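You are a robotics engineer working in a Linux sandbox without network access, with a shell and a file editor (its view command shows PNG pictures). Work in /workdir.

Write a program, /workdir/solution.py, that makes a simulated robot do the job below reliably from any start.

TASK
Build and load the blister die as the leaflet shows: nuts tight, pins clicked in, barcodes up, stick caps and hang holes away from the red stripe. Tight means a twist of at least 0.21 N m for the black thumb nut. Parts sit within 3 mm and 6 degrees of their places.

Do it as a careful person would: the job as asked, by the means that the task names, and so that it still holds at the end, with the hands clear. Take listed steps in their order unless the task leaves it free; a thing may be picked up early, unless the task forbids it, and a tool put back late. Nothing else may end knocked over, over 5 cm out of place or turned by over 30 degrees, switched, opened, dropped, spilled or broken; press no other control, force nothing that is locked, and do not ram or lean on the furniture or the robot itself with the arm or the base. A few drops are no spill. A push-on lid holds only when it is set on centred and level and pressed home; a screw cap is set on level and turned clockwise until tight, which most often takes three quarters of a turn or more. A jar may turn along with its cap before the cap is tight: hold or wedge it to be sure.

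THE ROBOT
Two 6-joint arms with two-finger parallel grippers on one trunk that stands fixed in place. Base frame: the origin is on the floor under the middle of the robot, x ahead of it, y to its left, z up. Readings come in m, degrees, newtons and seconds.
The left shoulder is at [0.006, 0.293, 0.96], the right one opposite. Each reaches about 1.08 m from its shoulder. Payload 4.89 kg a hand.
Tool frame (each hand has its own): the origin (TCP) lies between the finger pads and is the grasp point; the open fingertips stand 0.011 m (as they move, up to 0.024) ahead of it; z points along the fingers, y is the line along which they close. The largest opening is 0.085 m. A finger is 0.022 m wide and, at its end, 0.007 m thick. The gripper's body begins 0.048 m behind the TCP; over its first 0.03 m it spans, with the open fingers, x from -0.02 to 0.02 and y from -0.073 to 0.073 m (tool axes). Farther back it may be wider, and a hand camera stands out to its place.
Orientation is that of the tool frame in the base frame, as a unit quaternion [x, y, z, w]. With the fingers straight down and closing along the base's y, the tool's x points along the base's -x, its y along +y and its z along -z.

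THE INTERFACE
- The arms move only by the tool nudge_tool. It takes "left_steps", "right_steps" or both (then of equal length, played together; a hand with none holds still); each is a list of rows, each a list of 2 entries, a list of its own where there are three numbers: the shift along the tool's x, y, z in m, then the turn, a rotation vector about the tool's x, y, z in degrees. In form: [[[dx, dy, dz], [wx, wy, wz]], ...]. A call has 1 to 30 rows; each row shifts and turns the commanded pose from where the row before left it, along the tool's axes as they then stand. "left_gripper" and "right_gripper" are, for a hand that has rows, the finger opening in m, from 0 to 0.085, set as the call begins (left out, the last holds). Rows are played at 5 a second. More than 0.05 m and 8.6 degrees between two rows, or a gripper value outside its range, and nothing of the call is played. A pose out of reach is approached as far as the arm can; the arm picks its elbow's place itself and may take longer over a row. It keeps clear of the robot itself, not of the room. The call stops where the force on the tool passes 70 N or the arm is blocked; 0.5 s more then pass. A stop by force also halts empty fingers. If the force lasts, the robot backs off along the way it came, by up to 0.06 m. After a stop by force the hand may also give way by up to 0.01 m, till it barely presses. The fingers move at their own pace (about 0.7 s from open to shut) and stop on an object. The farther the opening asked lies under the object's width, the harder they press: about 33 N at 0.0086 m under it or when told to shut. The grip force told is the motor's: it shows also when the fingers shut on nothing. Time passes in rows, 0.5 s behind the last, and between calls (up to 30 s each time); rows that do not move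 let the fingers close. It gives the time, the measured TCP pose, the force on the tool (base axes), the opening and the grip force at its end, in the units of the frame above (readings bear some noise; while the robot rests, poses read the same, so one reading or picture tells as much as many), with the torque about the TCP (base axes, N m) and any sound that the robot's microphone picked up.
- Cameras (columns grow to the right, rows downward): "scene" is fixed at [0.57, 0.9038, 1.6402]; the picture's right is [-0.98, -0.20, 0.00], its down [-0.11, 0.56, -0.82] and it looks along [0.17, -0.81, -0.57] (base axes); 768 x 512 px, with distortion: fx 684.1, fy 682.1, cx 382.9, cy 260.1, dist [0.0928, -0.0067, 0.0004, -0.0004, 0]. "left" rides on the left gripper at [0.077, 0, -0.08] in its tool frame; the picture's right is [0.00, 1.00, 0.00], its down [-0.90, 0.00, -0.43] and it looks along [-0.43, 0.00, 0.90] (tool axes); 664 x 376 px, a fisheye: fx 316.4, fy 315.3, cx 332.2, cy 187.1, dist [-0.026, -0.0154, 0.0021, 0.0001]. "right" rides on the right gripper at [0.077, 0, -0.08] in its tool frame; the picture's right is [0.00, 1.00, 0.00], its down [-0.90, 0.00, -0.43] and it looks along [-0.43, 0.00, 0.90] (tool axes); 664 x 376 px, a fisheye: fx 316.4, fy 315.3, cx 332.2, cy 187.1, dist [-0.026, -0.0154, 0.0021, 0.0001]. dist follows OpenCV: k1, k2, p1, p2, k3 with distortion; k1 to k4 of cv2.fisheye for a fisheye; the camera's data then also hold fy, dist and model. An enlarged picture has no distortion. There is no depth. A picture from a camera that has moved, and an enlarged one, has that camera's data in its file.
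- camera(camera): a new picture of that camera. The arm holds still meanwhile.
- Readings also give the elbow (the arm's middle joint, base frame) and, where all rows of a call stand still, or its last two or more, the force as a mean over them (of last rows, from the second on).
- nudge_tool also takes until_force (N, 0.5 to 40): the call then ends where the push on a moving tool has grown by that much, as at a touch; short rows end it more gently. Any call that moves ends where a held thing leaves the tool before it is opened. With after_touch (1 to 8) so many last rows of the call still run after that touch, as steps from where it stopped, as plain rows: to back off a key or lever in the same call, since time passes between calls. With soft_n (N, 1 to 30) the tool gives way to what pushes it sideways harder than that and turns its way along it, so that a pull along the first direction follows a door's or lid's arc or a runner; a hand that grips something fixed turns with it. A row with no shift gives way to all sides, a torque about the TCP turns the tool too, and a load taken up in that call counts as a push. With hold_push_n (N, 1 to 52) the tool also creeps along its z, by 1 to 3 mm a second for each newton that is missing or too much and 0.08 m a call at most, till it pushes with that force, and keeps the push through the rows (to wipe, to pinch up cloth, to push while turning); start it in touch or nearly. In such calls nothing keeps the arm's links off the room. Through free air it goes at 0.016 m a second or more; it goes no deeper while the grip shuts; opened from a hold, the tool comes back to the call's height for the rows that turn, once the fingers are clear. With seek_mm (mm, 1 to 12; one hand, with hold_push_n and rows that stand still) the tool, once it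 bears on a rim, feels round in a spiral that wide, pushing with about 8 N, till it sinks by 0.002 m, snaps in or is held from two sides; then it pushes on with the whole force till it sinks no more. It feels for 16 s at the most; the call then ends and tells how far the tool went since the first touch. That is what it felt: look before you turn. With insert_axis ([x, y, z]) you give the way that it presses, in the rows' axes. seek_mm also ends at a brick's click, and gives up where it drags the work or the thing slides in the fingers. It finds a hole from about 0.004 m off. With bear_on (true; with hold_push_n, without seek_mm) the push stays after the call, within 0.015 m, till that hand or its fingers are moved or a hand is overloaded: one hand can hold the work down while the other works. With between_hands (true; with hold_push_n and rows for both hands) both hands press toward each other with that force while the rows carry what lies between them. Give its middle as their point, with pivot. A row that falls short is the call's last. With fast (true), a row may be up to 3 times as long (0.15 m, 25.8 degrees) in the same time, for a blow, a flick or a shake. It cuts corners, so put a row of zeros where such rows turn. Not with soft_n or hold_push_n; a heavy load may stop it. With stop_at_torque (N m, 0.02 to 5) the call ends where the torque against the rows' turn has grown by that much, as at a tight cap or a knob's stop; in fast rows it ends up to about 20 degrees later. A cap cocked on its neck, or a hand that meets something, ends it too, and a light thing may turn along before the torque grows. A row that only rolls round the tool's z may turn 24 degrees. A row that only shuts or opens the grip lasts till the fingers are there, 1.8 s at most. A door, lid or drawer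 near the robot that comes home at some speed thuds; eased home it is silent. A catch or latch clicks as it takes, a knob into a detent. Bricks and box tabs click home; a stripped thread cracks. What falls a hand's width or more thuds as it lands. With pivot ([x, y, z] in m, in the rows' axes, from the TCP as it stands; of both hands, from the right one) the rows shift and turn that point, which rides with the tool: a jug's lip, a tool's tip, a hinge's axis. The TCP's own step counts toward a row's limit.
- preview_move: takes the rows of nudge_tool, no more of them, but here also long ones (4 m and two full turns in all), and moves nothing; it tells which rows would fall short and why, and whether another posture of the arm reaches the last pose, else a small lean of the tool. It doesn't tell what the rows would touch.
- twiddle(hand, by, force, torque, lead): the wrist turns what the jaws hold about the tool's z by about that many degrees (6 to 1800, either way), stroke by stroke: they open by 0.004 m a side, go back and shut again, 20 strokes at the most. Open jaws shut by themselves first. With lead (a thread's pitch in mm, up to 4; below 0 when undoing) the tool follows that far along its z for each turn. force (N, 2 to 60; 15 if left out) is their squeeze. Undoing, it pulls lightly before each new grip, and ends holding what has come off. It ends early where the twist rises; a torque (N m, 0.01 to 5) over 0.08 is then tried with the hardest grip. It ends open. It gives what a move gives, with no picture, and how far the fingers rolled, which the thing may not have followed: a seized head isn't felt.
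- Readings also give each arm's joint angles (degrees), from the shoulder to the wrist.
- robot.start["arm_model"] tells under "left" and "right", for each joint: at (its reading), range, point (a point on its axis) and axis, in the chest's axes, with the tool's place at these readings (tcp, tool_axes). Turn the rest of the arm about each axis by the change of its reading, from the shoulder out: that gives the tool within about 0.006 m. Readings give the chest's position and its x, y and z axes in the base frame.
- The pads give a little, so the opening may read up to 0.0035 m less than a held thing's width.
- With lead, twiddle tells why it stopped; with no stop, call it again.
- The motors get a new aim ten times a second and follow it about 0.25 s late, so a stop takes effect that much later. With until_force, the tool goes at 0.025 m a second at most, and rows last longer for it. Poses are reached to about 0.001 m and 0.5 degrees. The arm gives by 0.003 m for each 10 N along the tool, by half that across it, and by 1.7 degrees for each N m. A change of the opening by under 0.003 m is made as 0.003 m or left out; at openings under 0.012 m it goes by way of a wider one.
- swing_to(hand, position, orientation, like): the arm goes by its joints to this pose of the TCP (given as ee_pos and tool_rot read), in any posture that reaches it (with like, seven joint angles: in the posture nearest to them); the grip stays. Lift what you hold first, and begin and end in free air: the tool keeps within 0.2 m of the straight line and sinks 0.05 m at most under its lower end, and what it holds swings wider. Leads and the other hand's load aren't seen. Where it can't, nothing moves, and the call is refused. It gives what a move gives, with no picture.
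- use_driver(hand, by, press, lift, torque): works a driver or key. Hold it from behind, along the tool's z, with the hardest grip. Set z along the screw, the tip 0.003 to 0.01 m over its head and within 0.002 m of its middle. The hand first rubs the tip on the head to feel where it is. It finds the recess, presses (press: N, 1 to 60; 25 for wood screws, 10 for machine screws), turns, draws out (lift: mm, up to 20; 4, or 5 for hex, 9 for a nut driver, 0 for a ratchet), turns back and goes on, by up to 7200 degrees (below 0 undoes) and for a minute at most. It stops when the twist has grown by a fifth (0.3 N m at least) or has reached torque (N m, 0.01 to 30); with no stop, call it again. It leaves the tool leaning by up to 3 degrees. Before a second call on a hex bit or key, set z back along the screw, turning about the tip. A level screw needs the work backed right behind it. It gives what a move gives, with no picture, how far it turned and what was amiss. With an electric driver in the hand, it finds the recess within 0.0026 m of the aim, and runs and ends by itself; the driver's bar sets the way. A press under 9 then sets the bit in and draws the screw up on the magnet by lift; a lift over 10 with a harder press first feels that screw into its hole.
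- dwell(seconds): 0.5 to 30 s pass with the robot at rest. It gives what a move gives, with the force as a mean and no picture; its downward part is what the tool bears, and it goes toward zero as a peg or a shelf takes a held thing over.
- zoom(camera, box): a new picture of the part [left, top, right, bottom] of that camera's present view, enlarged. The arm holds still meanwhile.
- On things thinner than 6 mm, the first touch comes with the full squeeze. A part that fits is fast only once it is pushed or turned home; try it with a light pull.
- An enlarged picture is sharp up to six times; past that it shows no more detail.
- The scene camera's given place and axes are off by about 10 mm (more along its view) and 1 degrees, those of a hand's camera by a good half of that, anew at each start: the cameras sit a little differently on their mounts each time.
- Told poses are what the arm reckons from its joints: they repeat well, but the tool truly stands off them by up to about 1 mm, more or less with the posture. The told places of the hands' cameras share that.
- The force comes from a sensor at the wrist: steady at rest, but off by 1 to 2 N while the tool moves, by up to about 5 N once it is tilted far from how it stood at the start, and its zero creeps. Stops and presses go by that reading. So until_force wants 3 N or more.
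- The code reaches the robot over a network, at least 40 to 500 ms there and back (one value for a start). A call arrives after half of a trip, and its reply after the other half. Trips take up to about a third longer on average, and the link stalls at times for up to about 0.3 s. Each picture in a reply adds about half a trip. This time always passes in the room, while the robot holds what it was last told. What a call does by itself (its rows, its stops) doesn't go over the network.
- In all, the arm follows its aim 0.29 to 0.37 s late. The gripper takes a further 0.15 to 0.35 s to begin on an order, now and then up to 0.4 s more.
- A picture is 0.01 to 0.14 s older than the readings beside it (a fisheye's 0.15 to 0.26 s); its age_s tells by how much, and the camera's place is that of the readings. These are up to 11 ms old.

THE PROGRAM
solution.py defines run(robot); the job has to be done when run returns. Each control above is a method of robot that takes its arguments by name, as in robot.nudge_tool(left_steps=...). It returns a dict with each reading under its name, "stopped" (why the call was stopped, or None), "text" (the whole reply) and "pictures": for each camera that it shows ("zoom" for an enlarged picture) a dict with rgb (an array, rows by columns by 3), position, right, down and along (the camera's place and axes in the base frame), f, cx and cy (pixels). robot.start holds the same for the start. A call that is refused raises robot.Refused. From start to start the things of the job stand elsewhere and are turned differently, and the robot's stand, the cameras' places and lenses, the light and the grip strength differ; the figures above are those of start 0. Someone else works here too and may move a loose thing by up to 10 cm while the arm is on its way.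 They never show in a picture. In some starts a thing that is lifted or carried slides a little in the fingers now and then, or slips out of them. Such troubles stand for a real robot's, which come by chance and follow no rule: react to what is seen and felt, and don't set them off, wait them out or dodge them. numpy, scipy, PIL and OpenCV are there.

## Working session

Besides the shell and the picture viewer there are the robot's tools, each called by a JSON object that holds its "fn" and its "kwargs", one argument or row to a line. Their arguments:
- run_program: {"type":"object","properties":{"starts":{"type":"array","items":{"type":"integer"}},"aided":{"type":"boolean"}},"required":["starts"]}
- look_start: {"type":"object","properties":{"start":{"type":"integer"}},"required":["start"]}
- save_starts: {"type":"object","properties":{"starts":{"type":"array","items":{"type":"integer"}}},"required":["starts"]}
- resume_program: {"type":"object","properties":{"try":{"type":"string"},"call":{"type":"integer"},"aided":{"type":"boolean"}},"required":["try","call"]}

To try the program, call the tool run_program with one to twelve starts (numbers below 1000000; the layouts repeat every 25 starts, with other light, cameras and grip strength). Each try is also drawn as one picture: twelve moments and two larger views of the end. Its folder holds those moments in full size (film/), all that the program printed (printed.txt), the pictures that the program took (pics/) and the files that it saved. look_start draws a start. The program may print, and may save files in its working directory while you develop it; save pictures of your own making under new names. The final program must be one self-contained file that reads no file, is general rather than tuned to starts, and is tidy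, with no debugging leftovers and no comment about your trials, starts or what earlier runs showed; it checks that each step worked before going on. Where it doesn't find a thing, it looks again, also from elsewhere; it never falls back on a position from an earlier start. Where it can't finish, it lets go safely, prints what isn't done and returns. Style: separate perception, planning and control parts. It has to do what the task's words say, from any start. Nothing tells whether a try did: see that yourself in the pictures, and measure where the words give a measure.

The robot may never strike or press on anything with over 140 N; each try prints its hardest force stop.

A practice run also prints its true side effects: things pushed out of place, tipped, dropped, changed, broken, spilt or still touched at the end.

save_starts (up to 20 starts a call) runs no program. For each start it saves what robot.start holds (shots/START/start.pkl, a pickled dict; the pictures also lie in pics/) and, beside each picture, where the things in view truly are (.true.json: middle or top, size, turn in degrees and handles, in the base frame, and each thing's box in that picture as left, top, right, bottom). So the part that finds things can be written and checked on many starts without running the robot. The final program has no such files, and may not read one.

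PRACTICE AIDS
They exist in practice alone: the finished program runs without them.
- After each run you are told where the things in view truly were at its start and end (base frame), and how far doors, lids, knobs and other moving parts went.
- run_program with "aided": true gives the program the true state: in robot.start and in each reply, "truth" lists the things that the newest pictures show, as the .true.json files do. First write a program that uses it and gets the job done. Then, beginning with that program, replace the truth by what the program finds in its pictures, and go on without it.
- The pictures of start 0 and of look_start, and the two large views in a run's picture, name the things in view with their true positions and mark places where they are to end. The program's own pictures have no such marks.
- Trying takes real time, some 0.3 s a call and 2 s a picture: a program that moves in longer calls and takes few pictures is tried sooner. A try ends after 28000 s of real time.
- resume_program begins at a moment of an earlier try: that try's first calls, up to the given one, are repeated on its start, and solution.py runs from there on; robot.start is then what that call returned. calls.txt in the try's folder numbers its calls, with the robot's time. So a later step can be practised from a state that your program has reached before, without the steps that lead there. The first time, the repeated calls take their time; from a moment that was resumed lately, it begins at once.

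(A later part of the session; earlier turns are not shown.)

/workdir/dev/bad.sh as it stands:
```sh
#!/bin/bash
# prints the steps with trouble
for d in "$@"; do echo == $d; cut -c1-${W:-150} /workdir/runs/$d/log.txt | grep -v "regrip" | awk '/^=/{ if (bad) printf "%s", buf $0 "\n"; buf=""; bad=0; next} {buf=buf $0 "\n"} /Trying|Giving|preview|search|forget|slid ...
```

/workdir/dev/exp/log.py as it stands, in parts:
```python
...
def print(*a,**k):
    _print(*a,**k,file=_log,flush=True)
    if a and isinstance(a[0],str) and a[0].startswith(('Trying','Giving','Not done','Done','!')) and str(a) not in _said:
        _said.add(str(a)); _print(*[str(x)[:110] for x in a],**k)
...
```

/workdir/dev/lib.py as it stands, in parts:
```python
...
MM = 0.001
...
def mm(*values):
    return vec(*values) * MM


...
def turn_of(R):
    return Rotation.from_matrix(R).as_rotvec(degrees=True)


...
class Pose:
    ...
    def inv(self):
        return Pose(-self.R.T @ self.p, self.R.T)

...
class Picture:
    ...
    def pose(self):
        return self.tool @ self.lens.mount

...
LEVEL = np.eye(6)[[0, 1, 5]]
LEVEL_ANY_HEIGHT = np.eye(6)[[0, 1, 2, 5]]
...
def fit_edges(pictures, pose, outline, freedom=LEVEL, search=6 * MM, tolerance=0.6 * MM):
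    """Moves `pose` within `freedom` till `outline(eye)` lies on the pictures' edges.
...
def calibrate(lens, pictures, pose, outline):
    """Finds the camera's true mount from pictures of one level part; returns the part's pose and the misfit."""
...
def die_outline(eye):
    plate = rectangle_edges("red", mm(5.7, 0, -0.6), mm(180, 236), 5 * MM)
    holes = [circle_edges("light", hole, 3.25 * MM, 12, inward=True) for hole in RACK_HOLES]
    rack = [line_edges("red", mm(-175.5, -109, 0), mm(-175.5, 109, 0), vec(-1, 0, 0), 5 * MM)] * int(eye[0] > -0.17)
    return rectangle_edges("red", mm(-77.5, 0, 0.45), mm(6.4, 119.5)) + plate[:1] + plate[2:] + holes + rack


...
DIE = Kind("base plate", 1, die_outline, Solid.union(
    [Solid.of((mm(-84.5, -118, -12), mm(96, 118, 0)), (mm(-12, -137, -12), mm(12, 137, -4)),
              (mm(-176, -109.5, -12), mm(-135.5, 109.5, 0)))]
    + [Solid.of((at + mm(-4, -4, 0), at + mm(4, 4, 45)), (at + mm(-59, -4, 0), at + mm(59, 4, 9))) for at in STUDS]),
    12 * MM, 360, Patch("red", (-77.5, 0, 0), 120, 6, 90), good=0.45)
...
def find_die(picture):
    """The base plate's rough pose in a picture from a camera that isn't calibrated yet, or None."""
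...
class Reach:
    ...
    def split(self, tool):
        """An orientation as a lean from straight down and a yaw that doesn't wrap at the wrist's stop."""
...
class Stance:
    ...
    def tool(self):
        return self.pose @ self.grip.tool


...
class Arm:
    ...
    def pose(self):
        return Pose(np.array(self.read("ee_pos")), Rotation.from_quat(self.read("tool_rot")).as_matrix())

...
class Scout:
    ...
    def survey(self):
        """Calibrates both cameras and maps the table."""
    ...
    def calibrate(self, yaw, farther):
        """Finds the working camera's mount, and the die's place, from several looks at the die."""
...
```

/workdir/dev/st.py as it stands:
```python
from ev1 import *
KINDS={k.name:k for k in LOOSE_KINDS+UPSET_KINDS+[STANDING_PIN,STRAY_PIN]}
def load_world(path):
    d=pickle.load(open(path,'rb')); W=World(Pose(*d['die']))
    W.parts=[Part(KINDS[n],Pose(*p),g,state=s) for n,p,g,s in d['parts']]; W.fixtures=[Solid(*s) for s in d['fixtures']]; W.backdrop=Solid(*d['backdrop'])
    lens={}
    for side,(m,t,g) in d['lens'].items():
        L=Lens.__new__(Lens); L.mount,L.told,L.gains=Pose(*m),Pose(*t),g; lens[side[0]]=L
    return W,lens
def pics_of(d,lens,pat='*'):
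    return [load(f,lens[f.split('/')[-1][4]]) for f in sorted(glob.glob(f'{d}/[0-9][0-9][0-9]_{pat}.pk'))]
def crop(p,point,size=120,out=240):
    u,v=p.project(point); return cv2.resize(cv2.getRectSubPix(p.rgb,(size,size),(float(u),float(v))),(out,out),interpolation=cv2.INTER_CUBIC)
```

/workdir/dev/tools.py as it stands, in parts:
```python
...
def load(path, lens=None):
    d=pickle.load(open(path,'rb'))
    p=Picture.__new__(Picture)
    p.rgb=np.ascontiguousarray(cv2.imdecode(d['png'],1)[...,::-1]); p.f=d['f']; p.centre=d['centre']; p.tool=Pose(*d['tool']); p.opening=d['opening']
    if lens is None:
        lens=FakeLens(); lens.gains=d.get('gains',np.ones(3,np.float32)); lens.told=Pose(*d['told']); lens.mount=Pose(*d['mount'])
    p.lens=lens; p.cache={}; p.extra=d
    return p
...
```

```bash
cd /workdir/dev; N=150 W=140 ./bad.sh 031_start120
```

```text
== 031_start120
  forget guide pin loose [ -42. -172.   -6.] pic 38
  forget card loose [  83. -231.    7.] pic 38
  forget card loose [  92. -226.    7.] pic 38
  forget guide pin loose [ -42. -172.   -6.] pic 38
  forget card loose [  83. -231.    7.] pic 38
survey [ 0.8051 -0.2521  0.752 ] {}
= g True 123.8 pic 38
  seen 46 guide pin [17.2 -2.3  0. ] -174.7 (0.83 1.00)
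  seen 47 guide pin [-1.7 -5.2  0. ] 0.0 (1.00 1.00)
  seen 48 guide pin [-0.1  0.6  0. ] -0.2 (1.00 1.00)
take guide pin right t=285.8 pic=48 at [ 46. 138.  -6.] yaw 55 lean 12 w 11.8 cost 0.2+1.3 
  feel t=288.1 d=[0.3 0.4 1. ] r=[-0.   0.  -0.4] w=17.0 g=0.0 F=[0.1 0.3 1.4]
  shut w=11.5 g=43.1
  feel t=302.3 d=[-0.2  0.4  3.3] r=[ 0.1 -0.  -0. ] w=11.5 g=42.5 F=[ 0.9  0.4 -1.8]
  feel t=308.9 d=[-0.8 -0.5  3.2] r=[ 0.1 -0.  -0. ] w=11.5 g=43.4 F=[ 0.6  0.1 -1.5]
  feel t=315.6 d=[0.5 0.1 3.4] r=[-0.4  0.1  0.1] w=11.5 g=43.1 F=[ 0.8  0.8 -2.2]
  feel t=322.3 d=[-0.9 -0.1  3.2] r=[ 0.1 -0.  -0. ] w=11.5 g=42.8 F=[ 0.6  0.1 -1.8]
  feel t=328.9 d=[-0.   0.8  3.5] r=[-0.2  0.1 -0.3] w=11.5 g=42.8 F=[ 1.4  0.8 -1.8]
  feel t=335.5 d=[-1.   0.2  3.2] r=[ 0.2 -0.   0.2] w=11.5 g=42.6 F=[ 0.6  1.  -2.1]
  feel t=342.2 d=[-0.1 -0.1  3.5] r=[-0.3  0.1  0.2] w=11.5 g=42.3 F=[ 0.3  0.9 -2. ]
Trying again: a guide pin doesn't find its hole in the rack
recover right [-171.  -61.   21.] load True
lay down at [ 46. 138.  -6.]
  feel t=356.5 d=[ 0.  -0.5  0.1] r=[0.2 0.2 0.3] w=11.5 g=43.0 F=[0.5 0.  0.6]
  seen 50 guide pin [0.5 0.3 0. ] -1.8 (1.00 1.00)
  seen 51 guide pin [-0.2  0.7  0. ] 0.1 (0.98 1.00)
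take guide pin right t=375.3 pic=51 at [-99. 200.  -6.] yaw -94 lean 20 w 11.8 cost 0.2+0.4 
  feel t=377.4 d=[ 0.  -0.2  1.2] r=[-0.1  0.1  0.4] w=17.0 g=0.0 F=[0.  0.6 3.4]
  shut w=12.1 g=43.2
  feel t=390.9 d=[-0.3 -0.6  5.1] r=[-0.  -0.2 -0.4] w=12.1 g=42.8 F=[1.2 0.5 0. ]
  feel t=397.5 d=[-0.1  0.1  4.9] r=[-0.1 -0.3 -0.4] w=12.1 g=42.9 F=[ 1.1 -0.2 -1.2]
  feel t=404.1 d=[ 0.4 -1.2  0.5] r=[ 0.2  0.3 -0.3] w=12.1 g=42.5 F=[ 0.5 -0.3 -1.5]
  seen 52 standing guide pin [0. 0. 0.] 0.0 (0.00 0.00)
  seen 53 standing guide pin [ 2.6 -1.1  0. ] 0.0 (0.95 1.00)
= rack_pins True 413.9 pic 53
  seen 71 guide pin [12.5 -1.5  0. ] -170.0 (0.76 0.64)
  seen 72 guide pin [19.9 -6.2  0. ] 167.2 (0.98 1.00)
  seen 73 guide pin [ 3.  -3.8  0. ] 2.9 (0.82 0.81)
  seen 74 guide pin [-0.3  0.   0. ] 0.1 (0.60 0.65)
take guide pin right t=628.3 pic=74 at [ -35. -170.   -6.] yaw 124 lean 0 w 25.6 cost 3.5+0.2 
  feel t=630.3 d=[-0.2  0.1  1.2] r=[0.2 0.  0.2] w=31.6 g=0.1 F=[1.2 0.5 1.9]
  shut w=11.5 g=42.4
lay down at [-150. -250.   -6.]
  feel t=643.3 d=[-0.1  0.8  0.3] r=[ 0.1  0.  -0.1] w=11.5 g=42.9 F=[0.9 0.9 2.2]
  seen 75 guide pin [ 4.5 -1.6  0. ] 18.9 (0.23 1.00)
  forget guide pin loose [-150. -250.   -6.] pic 75
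  examine [-153. -248.   -8.] pic 76
  pin_at [-153. -245.   -6.] [-0.9  -0.44  0.04] guide pin
  scan guide pin True pic 80 671.1
  take: plan anew 671.1 80
  seen 81 guide pin [ 0.4 -2.2  0. ] 0.5 (0.97 1.00)
  seen 82 guide pin [-0.3  0.3  0. ] -0.4 (0.98 1.00)
take guide pin right t=680.7 pic=82 at [-146. -239.   -6.] yaw -153 lean 20 w 11.8 cost 0.2+0.3 
  feel t=683.0 d=[ 0.5 -0.   1.1] r=[-0.   0.3  0.2] w=18.0 g=0.1 F=[1.1 0.6 0.2]
  shut w=12.1 g=42.8
  feel t=696.6 d=[-0.4 -0.1  3.5] r=[-0.1 -0.1  0.4] w=12.1 g=43.1 F=[0.1 0.3 2. ]
  feel t=703.2 d=[-0.1 -0.4  3.5] r=[-0.2 -0.2 -0. ] w=12.1 g=42.8 F=[ 0.1 -0.3  1.6]
  feel t=709.9 d=[-0.2 -0.5  3.6] r=[-0.   0.3 -0.1] w=12.1 g=42.6 F=[-0.1 -0.3  1.1]
  feel t=716.5 d=[-0.1  0.3 -0.2] r=[ 0.1  0.2 -0.1] w=12.1 g=42.4 F=[-0.2 -0.3  0.7]
  seen 83 standing guide pin [-0.6  0.5  0. ] 0.0 (1.00 0.21)
  seen 84 standing guide pin [-0.9  1.6  0. ] 0.0 (1.00 1.00)
= rack_pins True 724.4 pic 84
  seen 109 standing guide pin [-1.4  2.1  0. ] 0.0 (1.00 1.00)
  seen 110 standing guide pin [0.1 0.2 0. ] 0.0 (0.95 1.00)
take standing guide pin right t=1293.9 pic=110 at [-157.   92.    0.] yaw 0 lean 0 w 11.8 cost 0.0+1.0 
  feel t=1295.9 d=[-0.   0.1  0.3] r=[-0.1 -0.1 -0.1] w=17.0 g=0.0 F=[ 0.5 -0.1  1.6]
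  shut w=12.1 g=42.5
  feel t=1309.1 d=[0.2 0.8 8. ] r=[-0.1 -0.5  0.3] w=12.1 g=43.1 F=[ 1.2 -0.9  2.4]
  feel t=1315.7 d=[ 0.5 -0.1  7.8] r=[ 0.1 -0.  -0.1] w=12.1 g=42.2 F=[ 0.5 -0.5  1.8]
  feel t=1322.3 d=[-0.  -0.4  7.8] r=[ 0.2 -0.1 -0.1] w=12.1 g=42.7 F=[ 0.7 -0.4  1.8]
  feel t=1329.0 d=[1.1 0.6 7.8] r=[ 0.2 -0.1  0.3] w=12.1 g=42.8 F=[0.9 0.2 1.2]
  feel t=1335.6 d=[-0.4 -0.5  7.8] r=[ 0.2 -0.2 -0.1] w=12.1 g=42.7 F=[0.4 0.4 1.5]
  feel t=1342.2 d=[-0.  -0.   7.8] r=[ 0.2 -0.2  0.3] w=12.1 g=42.8 F=[ 1.3 -0.1  2.1]
  feel t=1348.9 d=[-0.1  0.1  7.3] r=[ 0.2 -0.1  0.3] w=12.1 g=43.4 F=[ 0.9 -0.4  1.6]
Trying again: a guide pin doesn't find its hole in the board
recover right [ 78. -36.  69.] load True
lay down at [-157.   92.    0.]
  feel t=1359.8 d=[-0.  -0.1 -0.1] r=[0. 0. 0.] w=12.1 g=42.4 F=[ 0.8 -0.6  1.1]
  seen 114 standing guide pin [2.5 2.7 0. ] 0.0 (0.95 1.00)
  seen 115 standing guide pin [-0.8  0.1  0. ] 0.0 (0.97 1.00)
take standing guide pin right t=1376.5 pic=115 at [-154.  -51.    0.] yaw 0 lean 0 w 11.8 cost 0.0+1.0 
  feel t=1378.6 d=[-0.1  0.2 -0.5] r=[-0.1  0.  -0.3] w=17.7 g=0.1 F=[ 1.1 -0.1  0.8]
  shut w=12.1 g=42.0
  feel t=1391.6 d=[-0.4 -0.1  7.7] r=[ 0.   0.1 -0. ] w=12.1 g=42.5 F=[ 1.2 -0.2  1.2]
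  feel t=1398.2 d=[-0.1 -0.1  7.8] r=[ 0.   0.1 -0. ] w=12.1 g=43.0 F=[ 1.1 -0.1  1. ]
  feel t=1404.8 d=[-0.   0.2  7.6] r=[ 0.   0.3 -0. ] w=12.1 g=42.6 F=[ 1.  -0.2  1.5]
  feel t=1411.4 d=[ 0.1 -0.   7.8] r=[-0.2 -0.1 -0. ] w=12.1 g=42.9 F=[1.1 0.1 1. ]
  feel t=1418.0 d=[-0.1 -0.2  7.7] r=[0.5 0.1 0.4] w=12.1 g=42.7 F=[0.7 0.  1.6]
  feel t=1424.7 d=[ 0.3 -0.1  7.9] r=[ 0.2 -0.2 -0.1] w=12.1 g=43.1 F=[1.4 0.2 1.2]
  feel t=1431.4 d=[ 0.6 -0.6  7.6] r=[ 0.2 -0.2 -0.1] w=12.1 g=42.9 F=[ 1.  -0.5  0.9]
Trying again: a guide pin doesn't find its hole in the board
recover right [ 80. -36.  68.] load True
lay down at [-153.  -51.    0.]
  feel t=1445.3 d=[-0.1  0.1 -0.4] r=[-0.1  0.2  0.2] w=12.1 g=43.0 F=[1.  0.4 1.4]
  seen 119 standing guide pin [2.  3.6 0. ] 0.0 (0.92 1.00)
  seen 120 standing guide pin [-0.2 -0.1  0. ] 0.0 (0.97 1.00)
take standing guide pin right t=1461.8 pic=120 at [-154.  -14.    0.] yaw 0 lean 0 w 11.8 cost 0.0+1.0 
  feel t=1463.8 d=[ 0.   0.3 -0.5] r=[0.  0.1 0.2] w=17.7 g=0.2 F=[ 1.  -0.2  0.7]
  shut w=12.1 g=43.0
  feel t=1476.6 d=[-0.   0.2  7.6] r=[ 0.1  0.5 -0.1] w=12.1 g=42.8 F=[0.8 0.1 1.6]
  feel t=1483.2 d=[-0.2 -0.2  8. ] r=[ 0.1  0.3 -0.1] w=12.1 g=42.7 F=[1.3 0.  1.8]
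  feel t=1490.0 d=[-0.1  0.3  7.8] r=[-0.1 -0.1 -0.1] w=12.1 g=42.8 F=[1.4 0.3 1.6]
  feel t=1496.7 d=[-0.4  0.4  7.6] r=[-0.1 -0.1 -0.1] w=12.1 g=43.5 F=[1.6 0.  0.1]
  feel t=1503.3 d=[ 0.  -0.3  7.7] r=[-0.2 -0.3  0.3] w=12.1 g=42.9 F=[0.8 0.8 1.7]
  feel t=1507.7 d=[0.5 0.6 7.5] r=[ 0.   0.1 -0.1] w=12.1 g=42.6 F=[0.9 0.1 1.8]
  feel t=1514.4 d=[-0.1 -0.3  7.4] r=[0.  0.1 0.3] w=12.1 g=42.9 F=[1.4 0.1 1.3]
Trying again: a guide pin doesn't find its hole in the board
recover right [ 79. -36.  68.] load True
lay down at [-154.  -14.    0.]
  feel t=1528.3 d=[ 0.2  0.5 -0.5] r=[-0.   0.  -0.2] w=12.1 g=42.9 F=[0.6 0.3 2. ]
  seen 124 standing guide pin [-1.5  5.1  0. ] 0.0 (0.95 1.00)
  seen 125 standing guide pin [-0.2 -0.3  0. ] 0.0 (1.00 1.00)
take standing guide pin right t=1545.2 pic=125 at [-157.   59.    0.] yaw 0 lean 0 w 11.8 cost 0.0+1.0 
  feel t=1547.2 d=[-0.1 -0.2 -0.7] r=[ 0.1 -0.1 -0.2] w=18.0 g=0.2 F=[1.1 0.6 0.3]
  shut w=12.1 g=42.6
  feel t=1560.8 d=[-0.8 -0.2  7.8] r=[ 0.3  0.1 -0.4] w=11.5 g=42.8 F=[1.1 0.3 2. ]
  feel t=1567.4 d=[0.7 0.1 7.9] r=[-0.1 -0.1 -0. ] w=11.5 g=42.8 F=[0.5 0.  1.8]
  feel t=1574.1 d=[-0.4 -0.1  7.7] r=[ 0.3  0.1 -0. ] w=11.5 g=42.3 F=[1.2 0.  1.4]
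  feel t=1580.8 d=[0.3 1.4 7.3] r=[ 0.9 -0.2 -0.4] w=11.5 g=42.8 F=[3.4 2.8 0.6]
  feel t=1587.5 d=[0.7 0.1 7.7] r=[-0.2  0.3  0.3] w=11.5 g=43.0 F=[1.1 0.  1. ]
  feel t=1594.1 d=[-0.1 -0.8  7.7] r=[0.2 0.2 0.2] w=11.5 g=42.4 F=[1.6 0.3 1.9]
  feel t=1600.8 d=[ 0.8 -0.3  7.6] r=[-0.3  0.1  0.1] w=11.5 g=42.3 F=[1.3 0.7 0.9]
Trying again: a guide pin doesn't find its hole in the board
recover right [ 80. -36.  68.] load True
lay down at [-157.   59.    0.]
  feel t=1614.9 d=[-0.7 -0.2  0.4] r=[-0.6 -0.2  0.1] w=11.5 g=42.0 F=[1.  0.9 0.3]
  seen 129 standing guide pin [4.  4.8 0. ] 0.0 (1.00 1.00)
  seen 130 standing guide pin [-0.2  0.2  0. ] 0.0 (0.97 1.00)
take standing guide pin right t=1631.8 pic=130 at [-152.  -85.    0.] yaw 0 lean 0 w 11.8 cost 0.0+1.0 
  feel t=1633.8 d=[ 0.5 -0.6 -0.6] r=[ 0.1  0.5 -0.3] w=18.0 g=0.1 F=[1.5 0.3 0.9]
  shut w=12.1 g=42.5
  feel t=1646.6 d=[-0.5  0.1  8. ] r=[ 0.2 -0.   0.1] w=12.1 g=43.0 F=[1.6 0.  1.5]
  feel t=1653.2 d=[-0.3  0.9  8.2] r=[-0.3 -0.2  0.1] w=12.1 g=42.5 F=[1.6 0.3 1. ]
  feel t=1659.8 d=[ 0.4 -0.1  7.8] r=[0.  0.2 0.1] w=12.1 g=42.6 F=[1.  0.5 1.3]
  feel t=1666.5 d=[-0.9  0.4  7.9] r=[-0.3 -0.2  0.2] w=12.1 g=42.9 F=[1.1 0.3 1.5]
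  feel t=1673.2 d=[-0.4  0.1  7.8] r=[ 0.3 -0.   0.1] w=12.1 g=42.6 F=[1.6 0.7 1.2]
  feel t=1679.8 d=[ 0.5 -1.2  7.7] r=[ 0.   0.2 -0.4] w=12.1 g=42.6 F=[1.3 0.1 0.9]
  feel t=1686.4 d=[ 0.4 -0.4  7.8] r=[-0.3 -0.2 -0.4] w=12.1 g=43.0 F=[1.5 0.5 1.3]
Trying again: a guide pin doesn't find its hole in the board
recover right [ 79. -36.  69.] load True
lay down at [-152.  -85.    0.]
  feel t=1700.4 d=[-0.1 -0.9 -0. ] r=[ 0.1 -0.1  0. ] w=12.1 g=43.4 F=[1.3 0.4 0.3]
  seen 134 standing guide pin [1.7 5.  0. ] 0.0 (0.97 1.00)
  seen 135 standing guide pin [-0.5 -0.   0. ] 0.0 (0.97 1.00)
take standing guide pin right t=1713.6 pic=135 at [-155.   23.    0.] yaw 0 lean 0 w 11.8 cost 0.0+1.0 
  feel t=1715.7 d=[-0.2 -0.2 -0.2] r=[ 0.  -0.1  0. ] w=18.0 g=0.1 F=[1.1 0.5 0.6]
  shut w=12.1 g=42.9
  feel t=1728.5 d=[ 0.1 -0.7  8. ] r=[ 0.1 -0.1  0.2] w=12.1 g=42.5 F=[1.  0.5 1.4]
  feel t=1735.0 d=[0.3 0.1 8.1] r=[ 0.2 -0.1  0.2] w=12.1 g=42.2 F=[1.1 0.8 1.5]
  feel t=1741.6 d=[-0.1 -0.1  7.9] r=[ 0.2 -0.1  0.2] w=12.1 g=42.6 F=[1.3 0.4 0.9]
```

View /workdir/runs/031_start120/film.png

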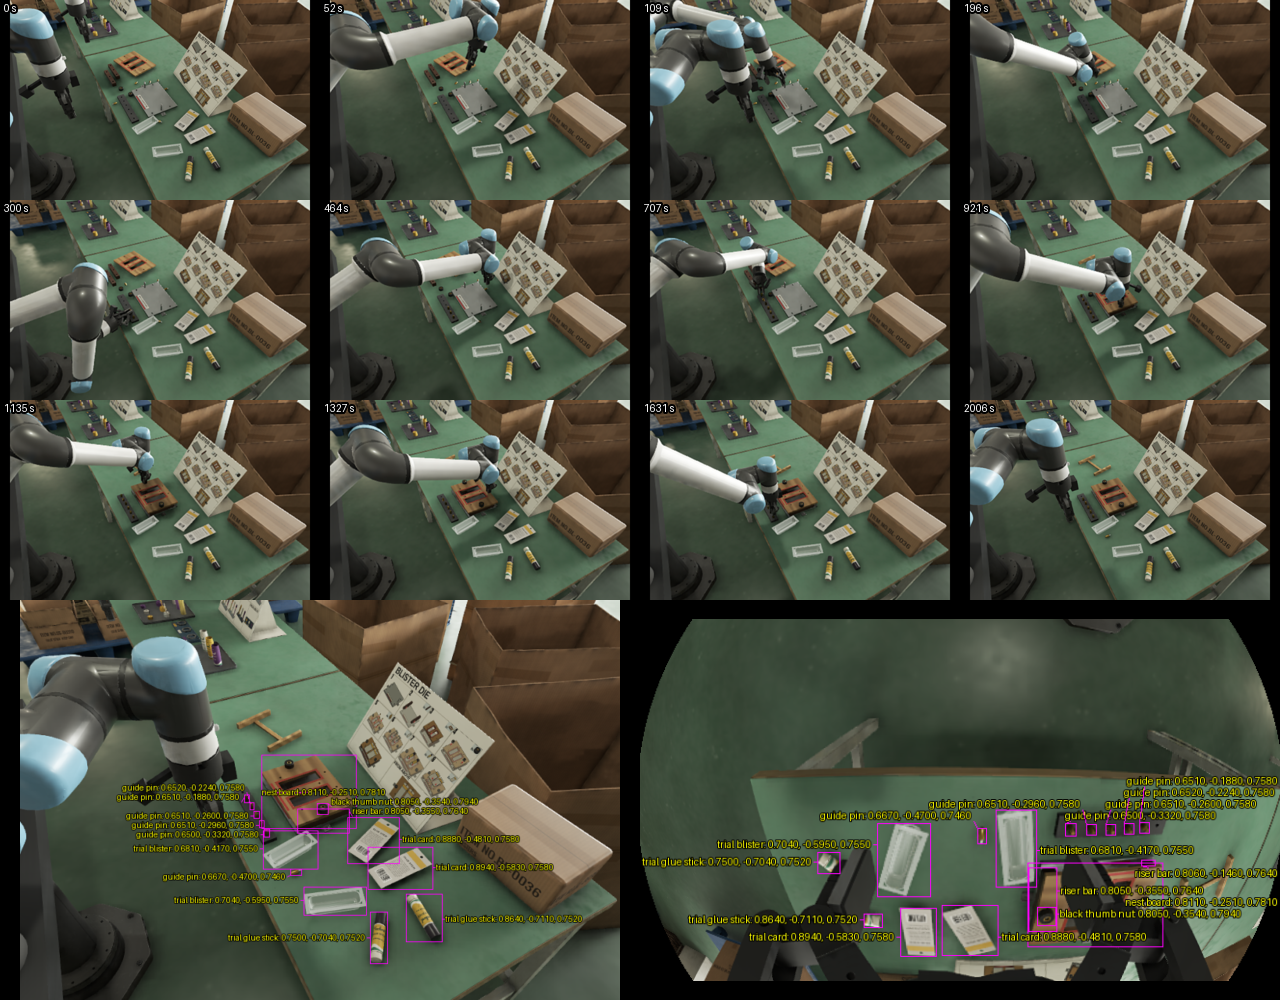

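```bash
cd /workdir/dev; cat > t21.py <<'E'
from st import *
import sys
def fmt(P): return f'{(P.p*1000).round(1)} {turn_of(P.R).round(2)}'
for d in sorted(glob.glob('/workdir/runs/031*')):
    W,lens=load_world(d+'/survey.st'); print(d[-8:],fmt(W.die),'mount r',fmt(lens['r'].told.inv@lens['r'].mount),'l',fmt(lens['l'].told.inv@lens['l'].mount), ''.join(f.split('/')[-1][4] for f in sorted(glob.glob(d+'/0[0-3]*.pk'))))
d='/workdir/runs/031_start120'; W,lens=load_world(d+'/survey.st')
plate=lambda eye:[e for e in die_outline(eye) if e.points[:,0].min()>-0.13]
rack=lambda eye:[e for e in die_outline(eye) if e.points[:,0].min()<-0.13]
for f in sorted(glob.glob(d+'/0[0-2]*_r_*.pk'))[:20]:
    p=load(f,lens['r']); a,sa=fit_edges([p],W.die,plate,LEVEL,8*MM); b,sb=fit_edges([p],W.die,rack,LEVEL,8*MM)
    print(f[-10:-7],fmt(W.die.inv@a),round(sa,2),'| rack',((W.die.inv@b)(mm(-155,0,0))*1000).round(1),round((W.die.inv@b).yaw,2),round(sb,2))
E
python t21.py; tail -42 /workdir/runs/031_start120/log.txt | cut -c1-140
```

```text
start105 [ 805.4 -250.2  752. ] [ 0.  0. -0.] mount r [ -5.6   1.  -11.3] [-0.23 -0.07  0.4 ] l [ 4.  -0.9  0.7] [ 1.01 -0.26 -0.6 ] rrrrrrrrrrrrrrlllllllllllrrrrrrrrrrrrll
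start108 [ 806.1 -199.   752. ] [ 0.    0.   -0.01] mount r [-1.3 -6.9 -7.1] [ 0.45 -0.08  0.09] l [ -1.1  -0.9 -15.5] [-0.08  0.36  0.62] rrrrrrrrrrrrrrlllllllllllrrrrrrrrrrrrrr
start110 [ 805.5 -301.1  752. ] [ 0.   0.  -0.2] mount r [-1.9 -6.8  3.3] [-0.    0.01  0.2 ] l [-1.9  2.1 -3.4] [ 0.12  0.6  -0.53] rrrrrrrrrrrrrrlllllllllllrrrllrrrrrrrrr
start111 [ 805.9 -249.6  752. ] [0.   0.   0.24] mount r [ 1.6 -4.1 -0.9] [-0.28  0.42  0.06] l [1.1 4.4 1.1] [0.45 0.32 0.21] rrrrrrrrrrrrrrlllllllllllrrrrrrrrrrrrrr
start114 [ 804.7 -249.5  752. ] [ 0.    0.   -0.12] mount r [  2.3  -3.7 -11. ] [-0.23  0.05  0.4 ] l [ -1.8  -1.8 -15.1] [ 0.35  0.27 -0.13] rrrrrrrrrrrrrrlllllllllllrrrrrrrrrrrllr
start118 [ 904.9 -200.7  752. ] [0.   0.   0.15] mount r [ 4.4  6.  -6.4] [0.27 0.39 0.29] l [  4.5   3.1 -11. ] [-0.01 -0.23  0.51] rrrrrrrrrrrrrrlllllllllllrrrrrrrrrrrrrr
start120 [ 805.1 -252.1  752. ] [ 0.    0.   -2.03] mount r [ -0.4   2.4 -23.6] [ 0.41 -0.53  1.72] l [1.2 1.1 8. ] [-0.17 -0.34  0.43] rrrrrrrrrrrrrrrrrrrrrrrrrrrllllllllllll
start121 [ 856.7 -200.4  752. ] [0.   0.   0.11] mount r [-2.2 -2.   3.4] [-0.02 -0.07 -0.28] l [-7.7  2.9 14.8] [ 0.45  0.35 -0.39] rrrrrrrrrrrrrrlllllllllllrrrrrrrrrrrrrr
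start122 [ 854.7 -200.5  752. ] [0.   0.   0.12] mount r [  2.    1.  -10.6] [-0.43  0.08  0.07] l [ 2.7 -4.6 -6.5] [ 0.   -0.83  0.06] rrrrrrrrrrrrrrlllllllllllrrrrrrrrrrrrrr
start124 [ 806.3 -250.8  752. ] [0.   0.   0.03] mount r [-1.  -2.7 -6.8] [-0.04 -0.13 -0.13] l [ -4.8  -4.3 -11.2] [ 0.18  0.04 -0.51] rrrrrrrrrrrrrrlllllllllllrrrrrrrrrrrrrr
001 [-0.6  1.9  0. ] [ 0.  0. -0.] 0.94 | rack [-155.5    2.1    0. ] -0.11 1.0
002 [ 0.4 -0.7  0. ] [0.   0.   0.12] 0.94 | rack [-154.5   -0.8    0. ] -0.16 1.0
003 [0.3 1.5 0. ] [0.   0.   0.01] 0.93 | rack [-154.7    1.4    0. ] 0.01 0.98
004 [-1.   0.8  0. ] [ 0.    0.   -0.06] 0.95 | rack [-156.    1.    0.] -0.23 1.0
005 [0.4 0.1 0. ] [0.   0.   0.04] 0.95 | rack [-154.3    0.2    0. ] -0.11 1.0
006 [-0.1 -0.5  0. ] [ 0.    0.   -0.13] 0.96 | rack [-154.6   -0.2    0. ] -0.41 1.0
007 [0.2 0.1 0. ] [0.   0.   0.02] 0.96 | rack [-154.9    0.     0. ] -0.04 1.0
008 [ 1.4 -0.1  0. ] [ 0.    0.   -0.01] 0.95 | rack [-153.3    0.1    0. ] -0.1 1.0
009 [ 0.7 -0.8  0. ] [ 0.    0.   -0.01] 0.94 | rack [-154.1   -0.6    0. ] -0.16 1.0
010 [-0.1  1.7  0. ] [0.   0.   0.03] 0.92 | rack [-155.2    1.8    0. ] -0.04 0.99
011 [-1.   0.3  0. ] [ 0.    0.   -0.07] 0.95 | rack [-155.8    0.5    0. ] -0.28 1.0
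012 [0.5 0.1 0. ] [ 0.  0. -0.] 0.96 | rack [-154.     0.2    0. ] -0.12 1.0
013 [-0.1  0.1  0. ] [0.   0.   0.09] 0.95 | rack [-155.1   -0.1    0. ] 0.0 1.0
014 [1.5 0.4 0. ] [0.   0.   0.02] 0.95 | rack [-153.3    0.5    0. ] -0.04 1.0
015 [ 0.1 -1.   0. ] [0.   0.   0.06] 0.95 | rack [-155.   -1.    0.] -0.12 1.0
016 [0.9 1.6 0. ] [0.   0.   0.07] 0.96 | rack [-154.2    1.4    0. ] 0.05 0.98
017 [-0.9  1.2  0. ] [ 0.    0.   -0.05] 0.95 | rack [-156.     1.5    0. ] -0.13 1.0
018 [ 0.5 -0.1  0. ] [0.   0.   0.02] 0.94 | rack [-154.4    0.     0. ] -0.11 1.0
019 [-0. -0.  0.] [ 0.    0.   -0.12] 0.96 | rack [-154.5    0.2    0. ] -0.37 1.0
020 [-0.1 -0.   0. ] [0.   0.   0.04] 0.96 | rack [-155.   -0.    0.] 0.02 1.0
  seen 140 standing guide pin [-0.4  0.2  0. ] -0.0 (1.00 1.00)
take standing guide pin right t=1801.1 pic=140 at [-157.   95.    0.] yaw 12 lean 10 w 11.8 cost 0.5+1.0 
  feel t=1803.2 d=[ 0.  -0.   0.2] r=[-0.3 -0.  -0.1] w=18.0 g=0.1 F=[1.1 0.  1.3]
  shut w=12.1 g=42.8
  feel t=1816.3 d=[-0.  -0.8  7.7] r=[0.1 0.2 0.1] w=12.1 g=42.1 F=[1.1 0.4 1.5]
  feel t=1823.1 d=[-0.2 -0.2  7.6] r=[ 0.2 -0.5  0.1] w=12.1 g=42.1 F=[1.5 0.  1.4]
  feel t=1829.7 d=[ 0.2 -0.1  7.2] r=[ 0.4 -0.   0. ] w=12.1 g=42.6 F=[ 1.2 -0.2  1.7]
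  feel t=1836.3 d=[0.7 0.4 7.3] r=[-0.1  0.2  0.1] w=12.1 g=42.9 F=[1.4 0.1 1.5]
  feel t=1843.0 d=[ 0.  -0.6  7.4] r=[-0.1  0.1  0.1] w=12.1 g=43.0 F=[0.8 0.  1.3]
  feel t=1847.4 d=[-0.4  0.2  7.6] r=[0.1 0.1 0.1] w=12.1 g=42.9 F=[0.4 0.3 1.4]
  feel t=1854.1 d=[0.3 0.5 7.1] r=[-0.1  0.1  0.1] w=12.1 g=43.3 F=[1.8 0.5 1.5]
  push held 7.2[-2 -1 12] 7.4[-2 -0 10] 7.5[2 0 10] 7.3[-4 -1 15] 7.3[1 1 12] 7.2[-0 -2 14] 6.9[-1 -1 16] 6.0[-1 -2 16] 5.6[-2 1 14] 4.2[1 -
  feel t=1892.1 d=[ 0.1  0.4 11.7] r=[-0.1  0.3  0.1] w=0.0 g=34.7 F=[1.4 0.5 1.6]
  push top 7.7[-0 -0 11] 7.7[-1 -2 13] 7.7[0 1 15] 8.0[-2 -1 20] 7.8[0 -1 23] 7.8[-2 -1 26] 7.7[-0 0 29] 7.6[-1 -1 33] 7.5[0 -2 34] 7.3[-2 -
  seen 142 standing guide pin [5.  0.4 0. ] -0.0 (0.21 1.00)
  seen 143 standing guide pin [4.8 1.5 0. ] -0.0 (0.21 1.00)
  seen 144 standing guide pin [-3.7  6.3  0. ] -0.0 (0.00 1.00)
  seen 145 standing guide pin [ 4.8 -2.1  0. ] -0.0 (0.00 1.00)
  seen 146 standing guide pin [0. 0. 0.] -0.0 (0.00 1.00)
  forget standing guide pin home [ 82. -36.  34.] pic 146
  examine [ 82. -58.  -8.] pic 147
  pin_at [ 71. -53.  41.] [-0.41 -0.91  0.03] stray guide pin
  scan standing guide pin True pic 151 1955.2
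Trying again: a standing guide pin doesn't sit where it should
recover right [ 85. -58. 111.]  False
  seen 153 stray guide pin [ 0.9 -1.7  0. ] 0.3 (0.87 1.00)
  seen 154 stray guide pin [0.1 0.1 0. ] 0.1 (0.94 1.00)
take stray guide pin right t=1971.7 pic=154 at [ 73. -45.  40.] yaw -114 lean 0 w 11.8 cost 1.0+2.0 
  feel t=1973.7 d=[0.  0.5 1.1] r=[ 0.1  0.1 -0.1] w=18.0 g=0.2 F=[0.7 0.3 3.2]
  shut w=12.1 g=43.1
lay down at [-125. -225.   -6.]
  feel t=1987.3 d=[ 0.1 -0.6  0.5] r=[ 0.   0.2 -0. ] w=12.1 g=42.7 F=[ 1.2 -0.2  0.9]
  seen 155 guide pin [-1.  -4.4  0. ] -1.9 (1.00 1.00)
  seen 156 guide pin [0.3 0.5 0. ] 0.0 (0.94 1.00)
take guide pin right t=1997.7 pic=156 at [-124. -221.   -6.] yaw 176 lean 20 w 11.8 cost 0.2+1.4 
  feel t=1999.0 d=[ 0.5  0.4 23.8] r=[-0.  -0.1 -0. ] w=18.0 g=0.1 F=[ 1.6 -0.6 -0.2]
Trying again: the fingers met something beside a guide pin
recover right [-140. -220.   37.]  False
  add blister [ -94. -343.   19.] 159 pic 157
= click_in_pin False 2002.9 pic 157
= park True 2005.8 pic 157
Not done: guide pin 1 of 6, guide pin 2 of 6, guide pin 3 of 6, guide pin 4 of 6, guide pin 5 of 6, guide pin 6 of 6, blister 1 of 2, bliste
```

```bash
cd /workdir/dev; cat > t22.py <<'E'
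from st import *
import sys
def fmt(P): return f'{(P.p*1000).round(1)} {turn_of(P.R).round(2)}'
d='/workdir/runs/031_start120'; W,lens=load_world(d+'/survey.st'); L=lens['r']; L.mount=L.told
pics=[load(f,L) for f in sorted(glob.glob(d+'/0[0-2]*_r_*.pk'))]
die=find_die(pics[0]); print(fmt(die))
for p in pics[1:21]:
    a,sa=fit_edges([p],die,DIE.outline,LEVEL,16*MM); b,sb=fit_edges([p],a,DIE.outline,LEVEL_ANY_HEIGHT,5*MM)
    print(round(p.tool.yaw),round(p.pose.p[2],2),fmt(a),round(sa,2),fmt(b),round(sb,2))
for n in (8,15,21):
    L.mount=L.told; P,m=calibrate(L,pics[1:n],die,DIE.outline); print(n,fmt(P),round(m,2),fmt(L.told.inv@L.mount))
    for k in range(3):
        P,m=calibrate(L,pics[1:n],P,DIE.outline); print('   again',fmt(P),round(m,2),fmt(L.told.inv@L.mount))
E
python t22.py
```

```text
[ 814.5 -238.5  752. ] [ 0.    0.   -0.38]
-180 1.09 [ 809.1 -239.9  752. ] [ 0.    0.   -0.23] 0.36 [ 809.3 -238.6  755.6] [ 0.    0.   -0.27] 0.37
-180 0.96 [ 809.6 -235.2  752. ] [ 0.   0.  -0.2] 0.35 [ 811.1 -238.3  746.3] [ 0.    0.   -0.19] 0.39
-100 0.96 [ 806.5 -238.4  752. ] [ 0.    0.   -0.29] 0.4 [ 805.8 -238.9  746.7] [ 0.    0.   -0.27] 0.4
-100 1.06 [ 805.9 -241.6  752. ] [ 0.    0.   -0.25] 0.41 [ 803.5 -244.1  729.2] [ 0.    0.   -0.19] 0.95
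-30 1.0 [ 808. -244.  752.] [ 0.    0.   -0.29] 0.41 [ 802.3 -246.3  742.5] [ 0.    0.   -0.32] 0.41
80 1.06 [ 812.4 -243.9  752. ] [ 0.   0.  -0.3] 0.39 [ 808.2 -258.2  730. ] [ 0.    0.   -0.27] 0.87
80 0.96 [ 813.9 -240.4  752. ] [ 0.    0.   -0.38] 0.41 [ 813.4 -241.9  750.4] [ 0.    0.   -0.37] 0.43
-155 1.09 [ 807.9 -240.1  752. ] [ 0.   0.  -0.3] 0.39 [ 808.1 -239.   755.4] [ 0.   0.  -0.3] 0.4
-155 0.96 [ 808.2 -235.6  752. ] [ 0.    0.   -0.28] 0.39 [ 808.7 -236.4  749.9] [ 0.    0.   -0.27] 0.4
-75 0.96 [ 807.1 -240.   752. ] [ 0.   0.  -0.3] 0.4 [ 804.  -240.9  743.3] [ 0.    0.   -0.29] 0.43
-75 1.06 [ 806. -243.  752.] [ 0.    0.   -0.24] 0.41 [ 800.8 -245.8  728.8] [ 0.    0.   -0.21] 0.95
105 1.06 [ 812.  -242.3  752. ] [ 0.    0.   -0.22] 0.39 [ 810.6 -256.4  730. ] [ 0.    0.   -0.22] 0.97
105 0.96 [ 813.8 -238.7  752. ] [ 0.   0.  -0.3] 0.39 [ 813.7 -240.4  750.4] [ 0.   0.  -0.3] 0.39
155 1.09 [ 810.4 -240.8  752. ] [ 0.    0.   -0.36] 0.38 [ 810.6 -239.2  756.1] [ 0.    0.   -0.34] 0.39
155 0.96 [ 811.3 -235.9  752. ] [ 0.    0.   -0.24] 0.38 [ 812.2 -238.6  748.3] [ 0.    0.   -0.22] 0.41
-125 0.96 [ 806.7 -236.9  752. ] [ 0.    0.   -0.31] 0.38 [ 807.1 -238.2  743.9] [ 0.    0.   -0.31] 0.41
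-125 1.06 [ 806.4 -240.4  752. ] [ 0.    0.   -0.27] 0.4 [ 806.4 -240.4  752. ] [ 0.    0.   -0.27] 0.4
-55 1.0 [ 807.1 -243.   752. ] [ 0.    0.   -0.32] 0.4 [ 796.9 -244.8  730. ] [ 0.    0.   -0.29] 0.96
55 1.06 [ 811.4 -244.9  752. ] [ 0.    0.   -0.19] 0.39 [ 804.8 -258.6  729.9] [ 0.    0.   -0.25] 0.95
55 0.96 [ 813.4 -241.1  752. ] [ 0.    0.   -0.26] 0.4 [ 812.2 -243.6  749.4] [ 0.    0.   -0.33] 0.41
8 [ 814.5 -238.5  752. ] [ 0.    0.   -0.38] inf [0. 0. 0.] [0. 0. 0.]
   again [ 814.5 -238.5  752. ] [ 0.    0.   -0.38] inf [0. 0. 0.] [0. 0. 0.]
   again [ 814.5 -238.5  752. ] [ 0.    0.   -0.38] inf [0. 0. 0.] [0. 0. 0.]
   again [ 814.5 -238.5  752. ] [ 0.    0.   -0.38] inf [0. 0. 0.] [0. 0. 0.]
15 [ 807.1 -246.7  752. ] [0.   0.   8.53] 0.28 [-17.8   3.7 -23.2] [ 0.41  2.45 -8.43]
   again [ 805.8 -250.7  752. ] [0.   0.   0.52] 0.4 [ -5.7   2.3 -23.6] [ 0.4   0.39 -0.69]
   again [ 805.9 -250.7  752. ] [0.   0.   0.52] 0.38 [ -5.7   2.3 -23.6] [ 0.4   0.39 -0.69]
   again [ 805.9 -250.7  752. ] [0.   0.   0.51] 0.38 [ -5.7   2.3 -23.6] [ 0.4   0.39 -0.68]
21 [ 805.6 -251.3  752. ] [ 0.    0.   -0.54] 0.33 [ -3.7   2.  -23.7] [0.35 0.05 0.31]
   again [ 805.8 -250.7  752. ] [0.   0.   0.51] 0.41 [ -5.7   2.3 -23.6] [ 0.39  0.4  -0.67]
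   again [ 805.8 -250.7  752. ] [0.   0.   0.51] 0.41 [ -5.7   2.3 -23.6] [ 0.39  0.4  -0.68]
   again [ 805.8 -250.7  752. ] [0.   0.   0.51] 0.41 [ -5.7   2.3 -23.6] [ 0.39  0.4  -0.68]
```

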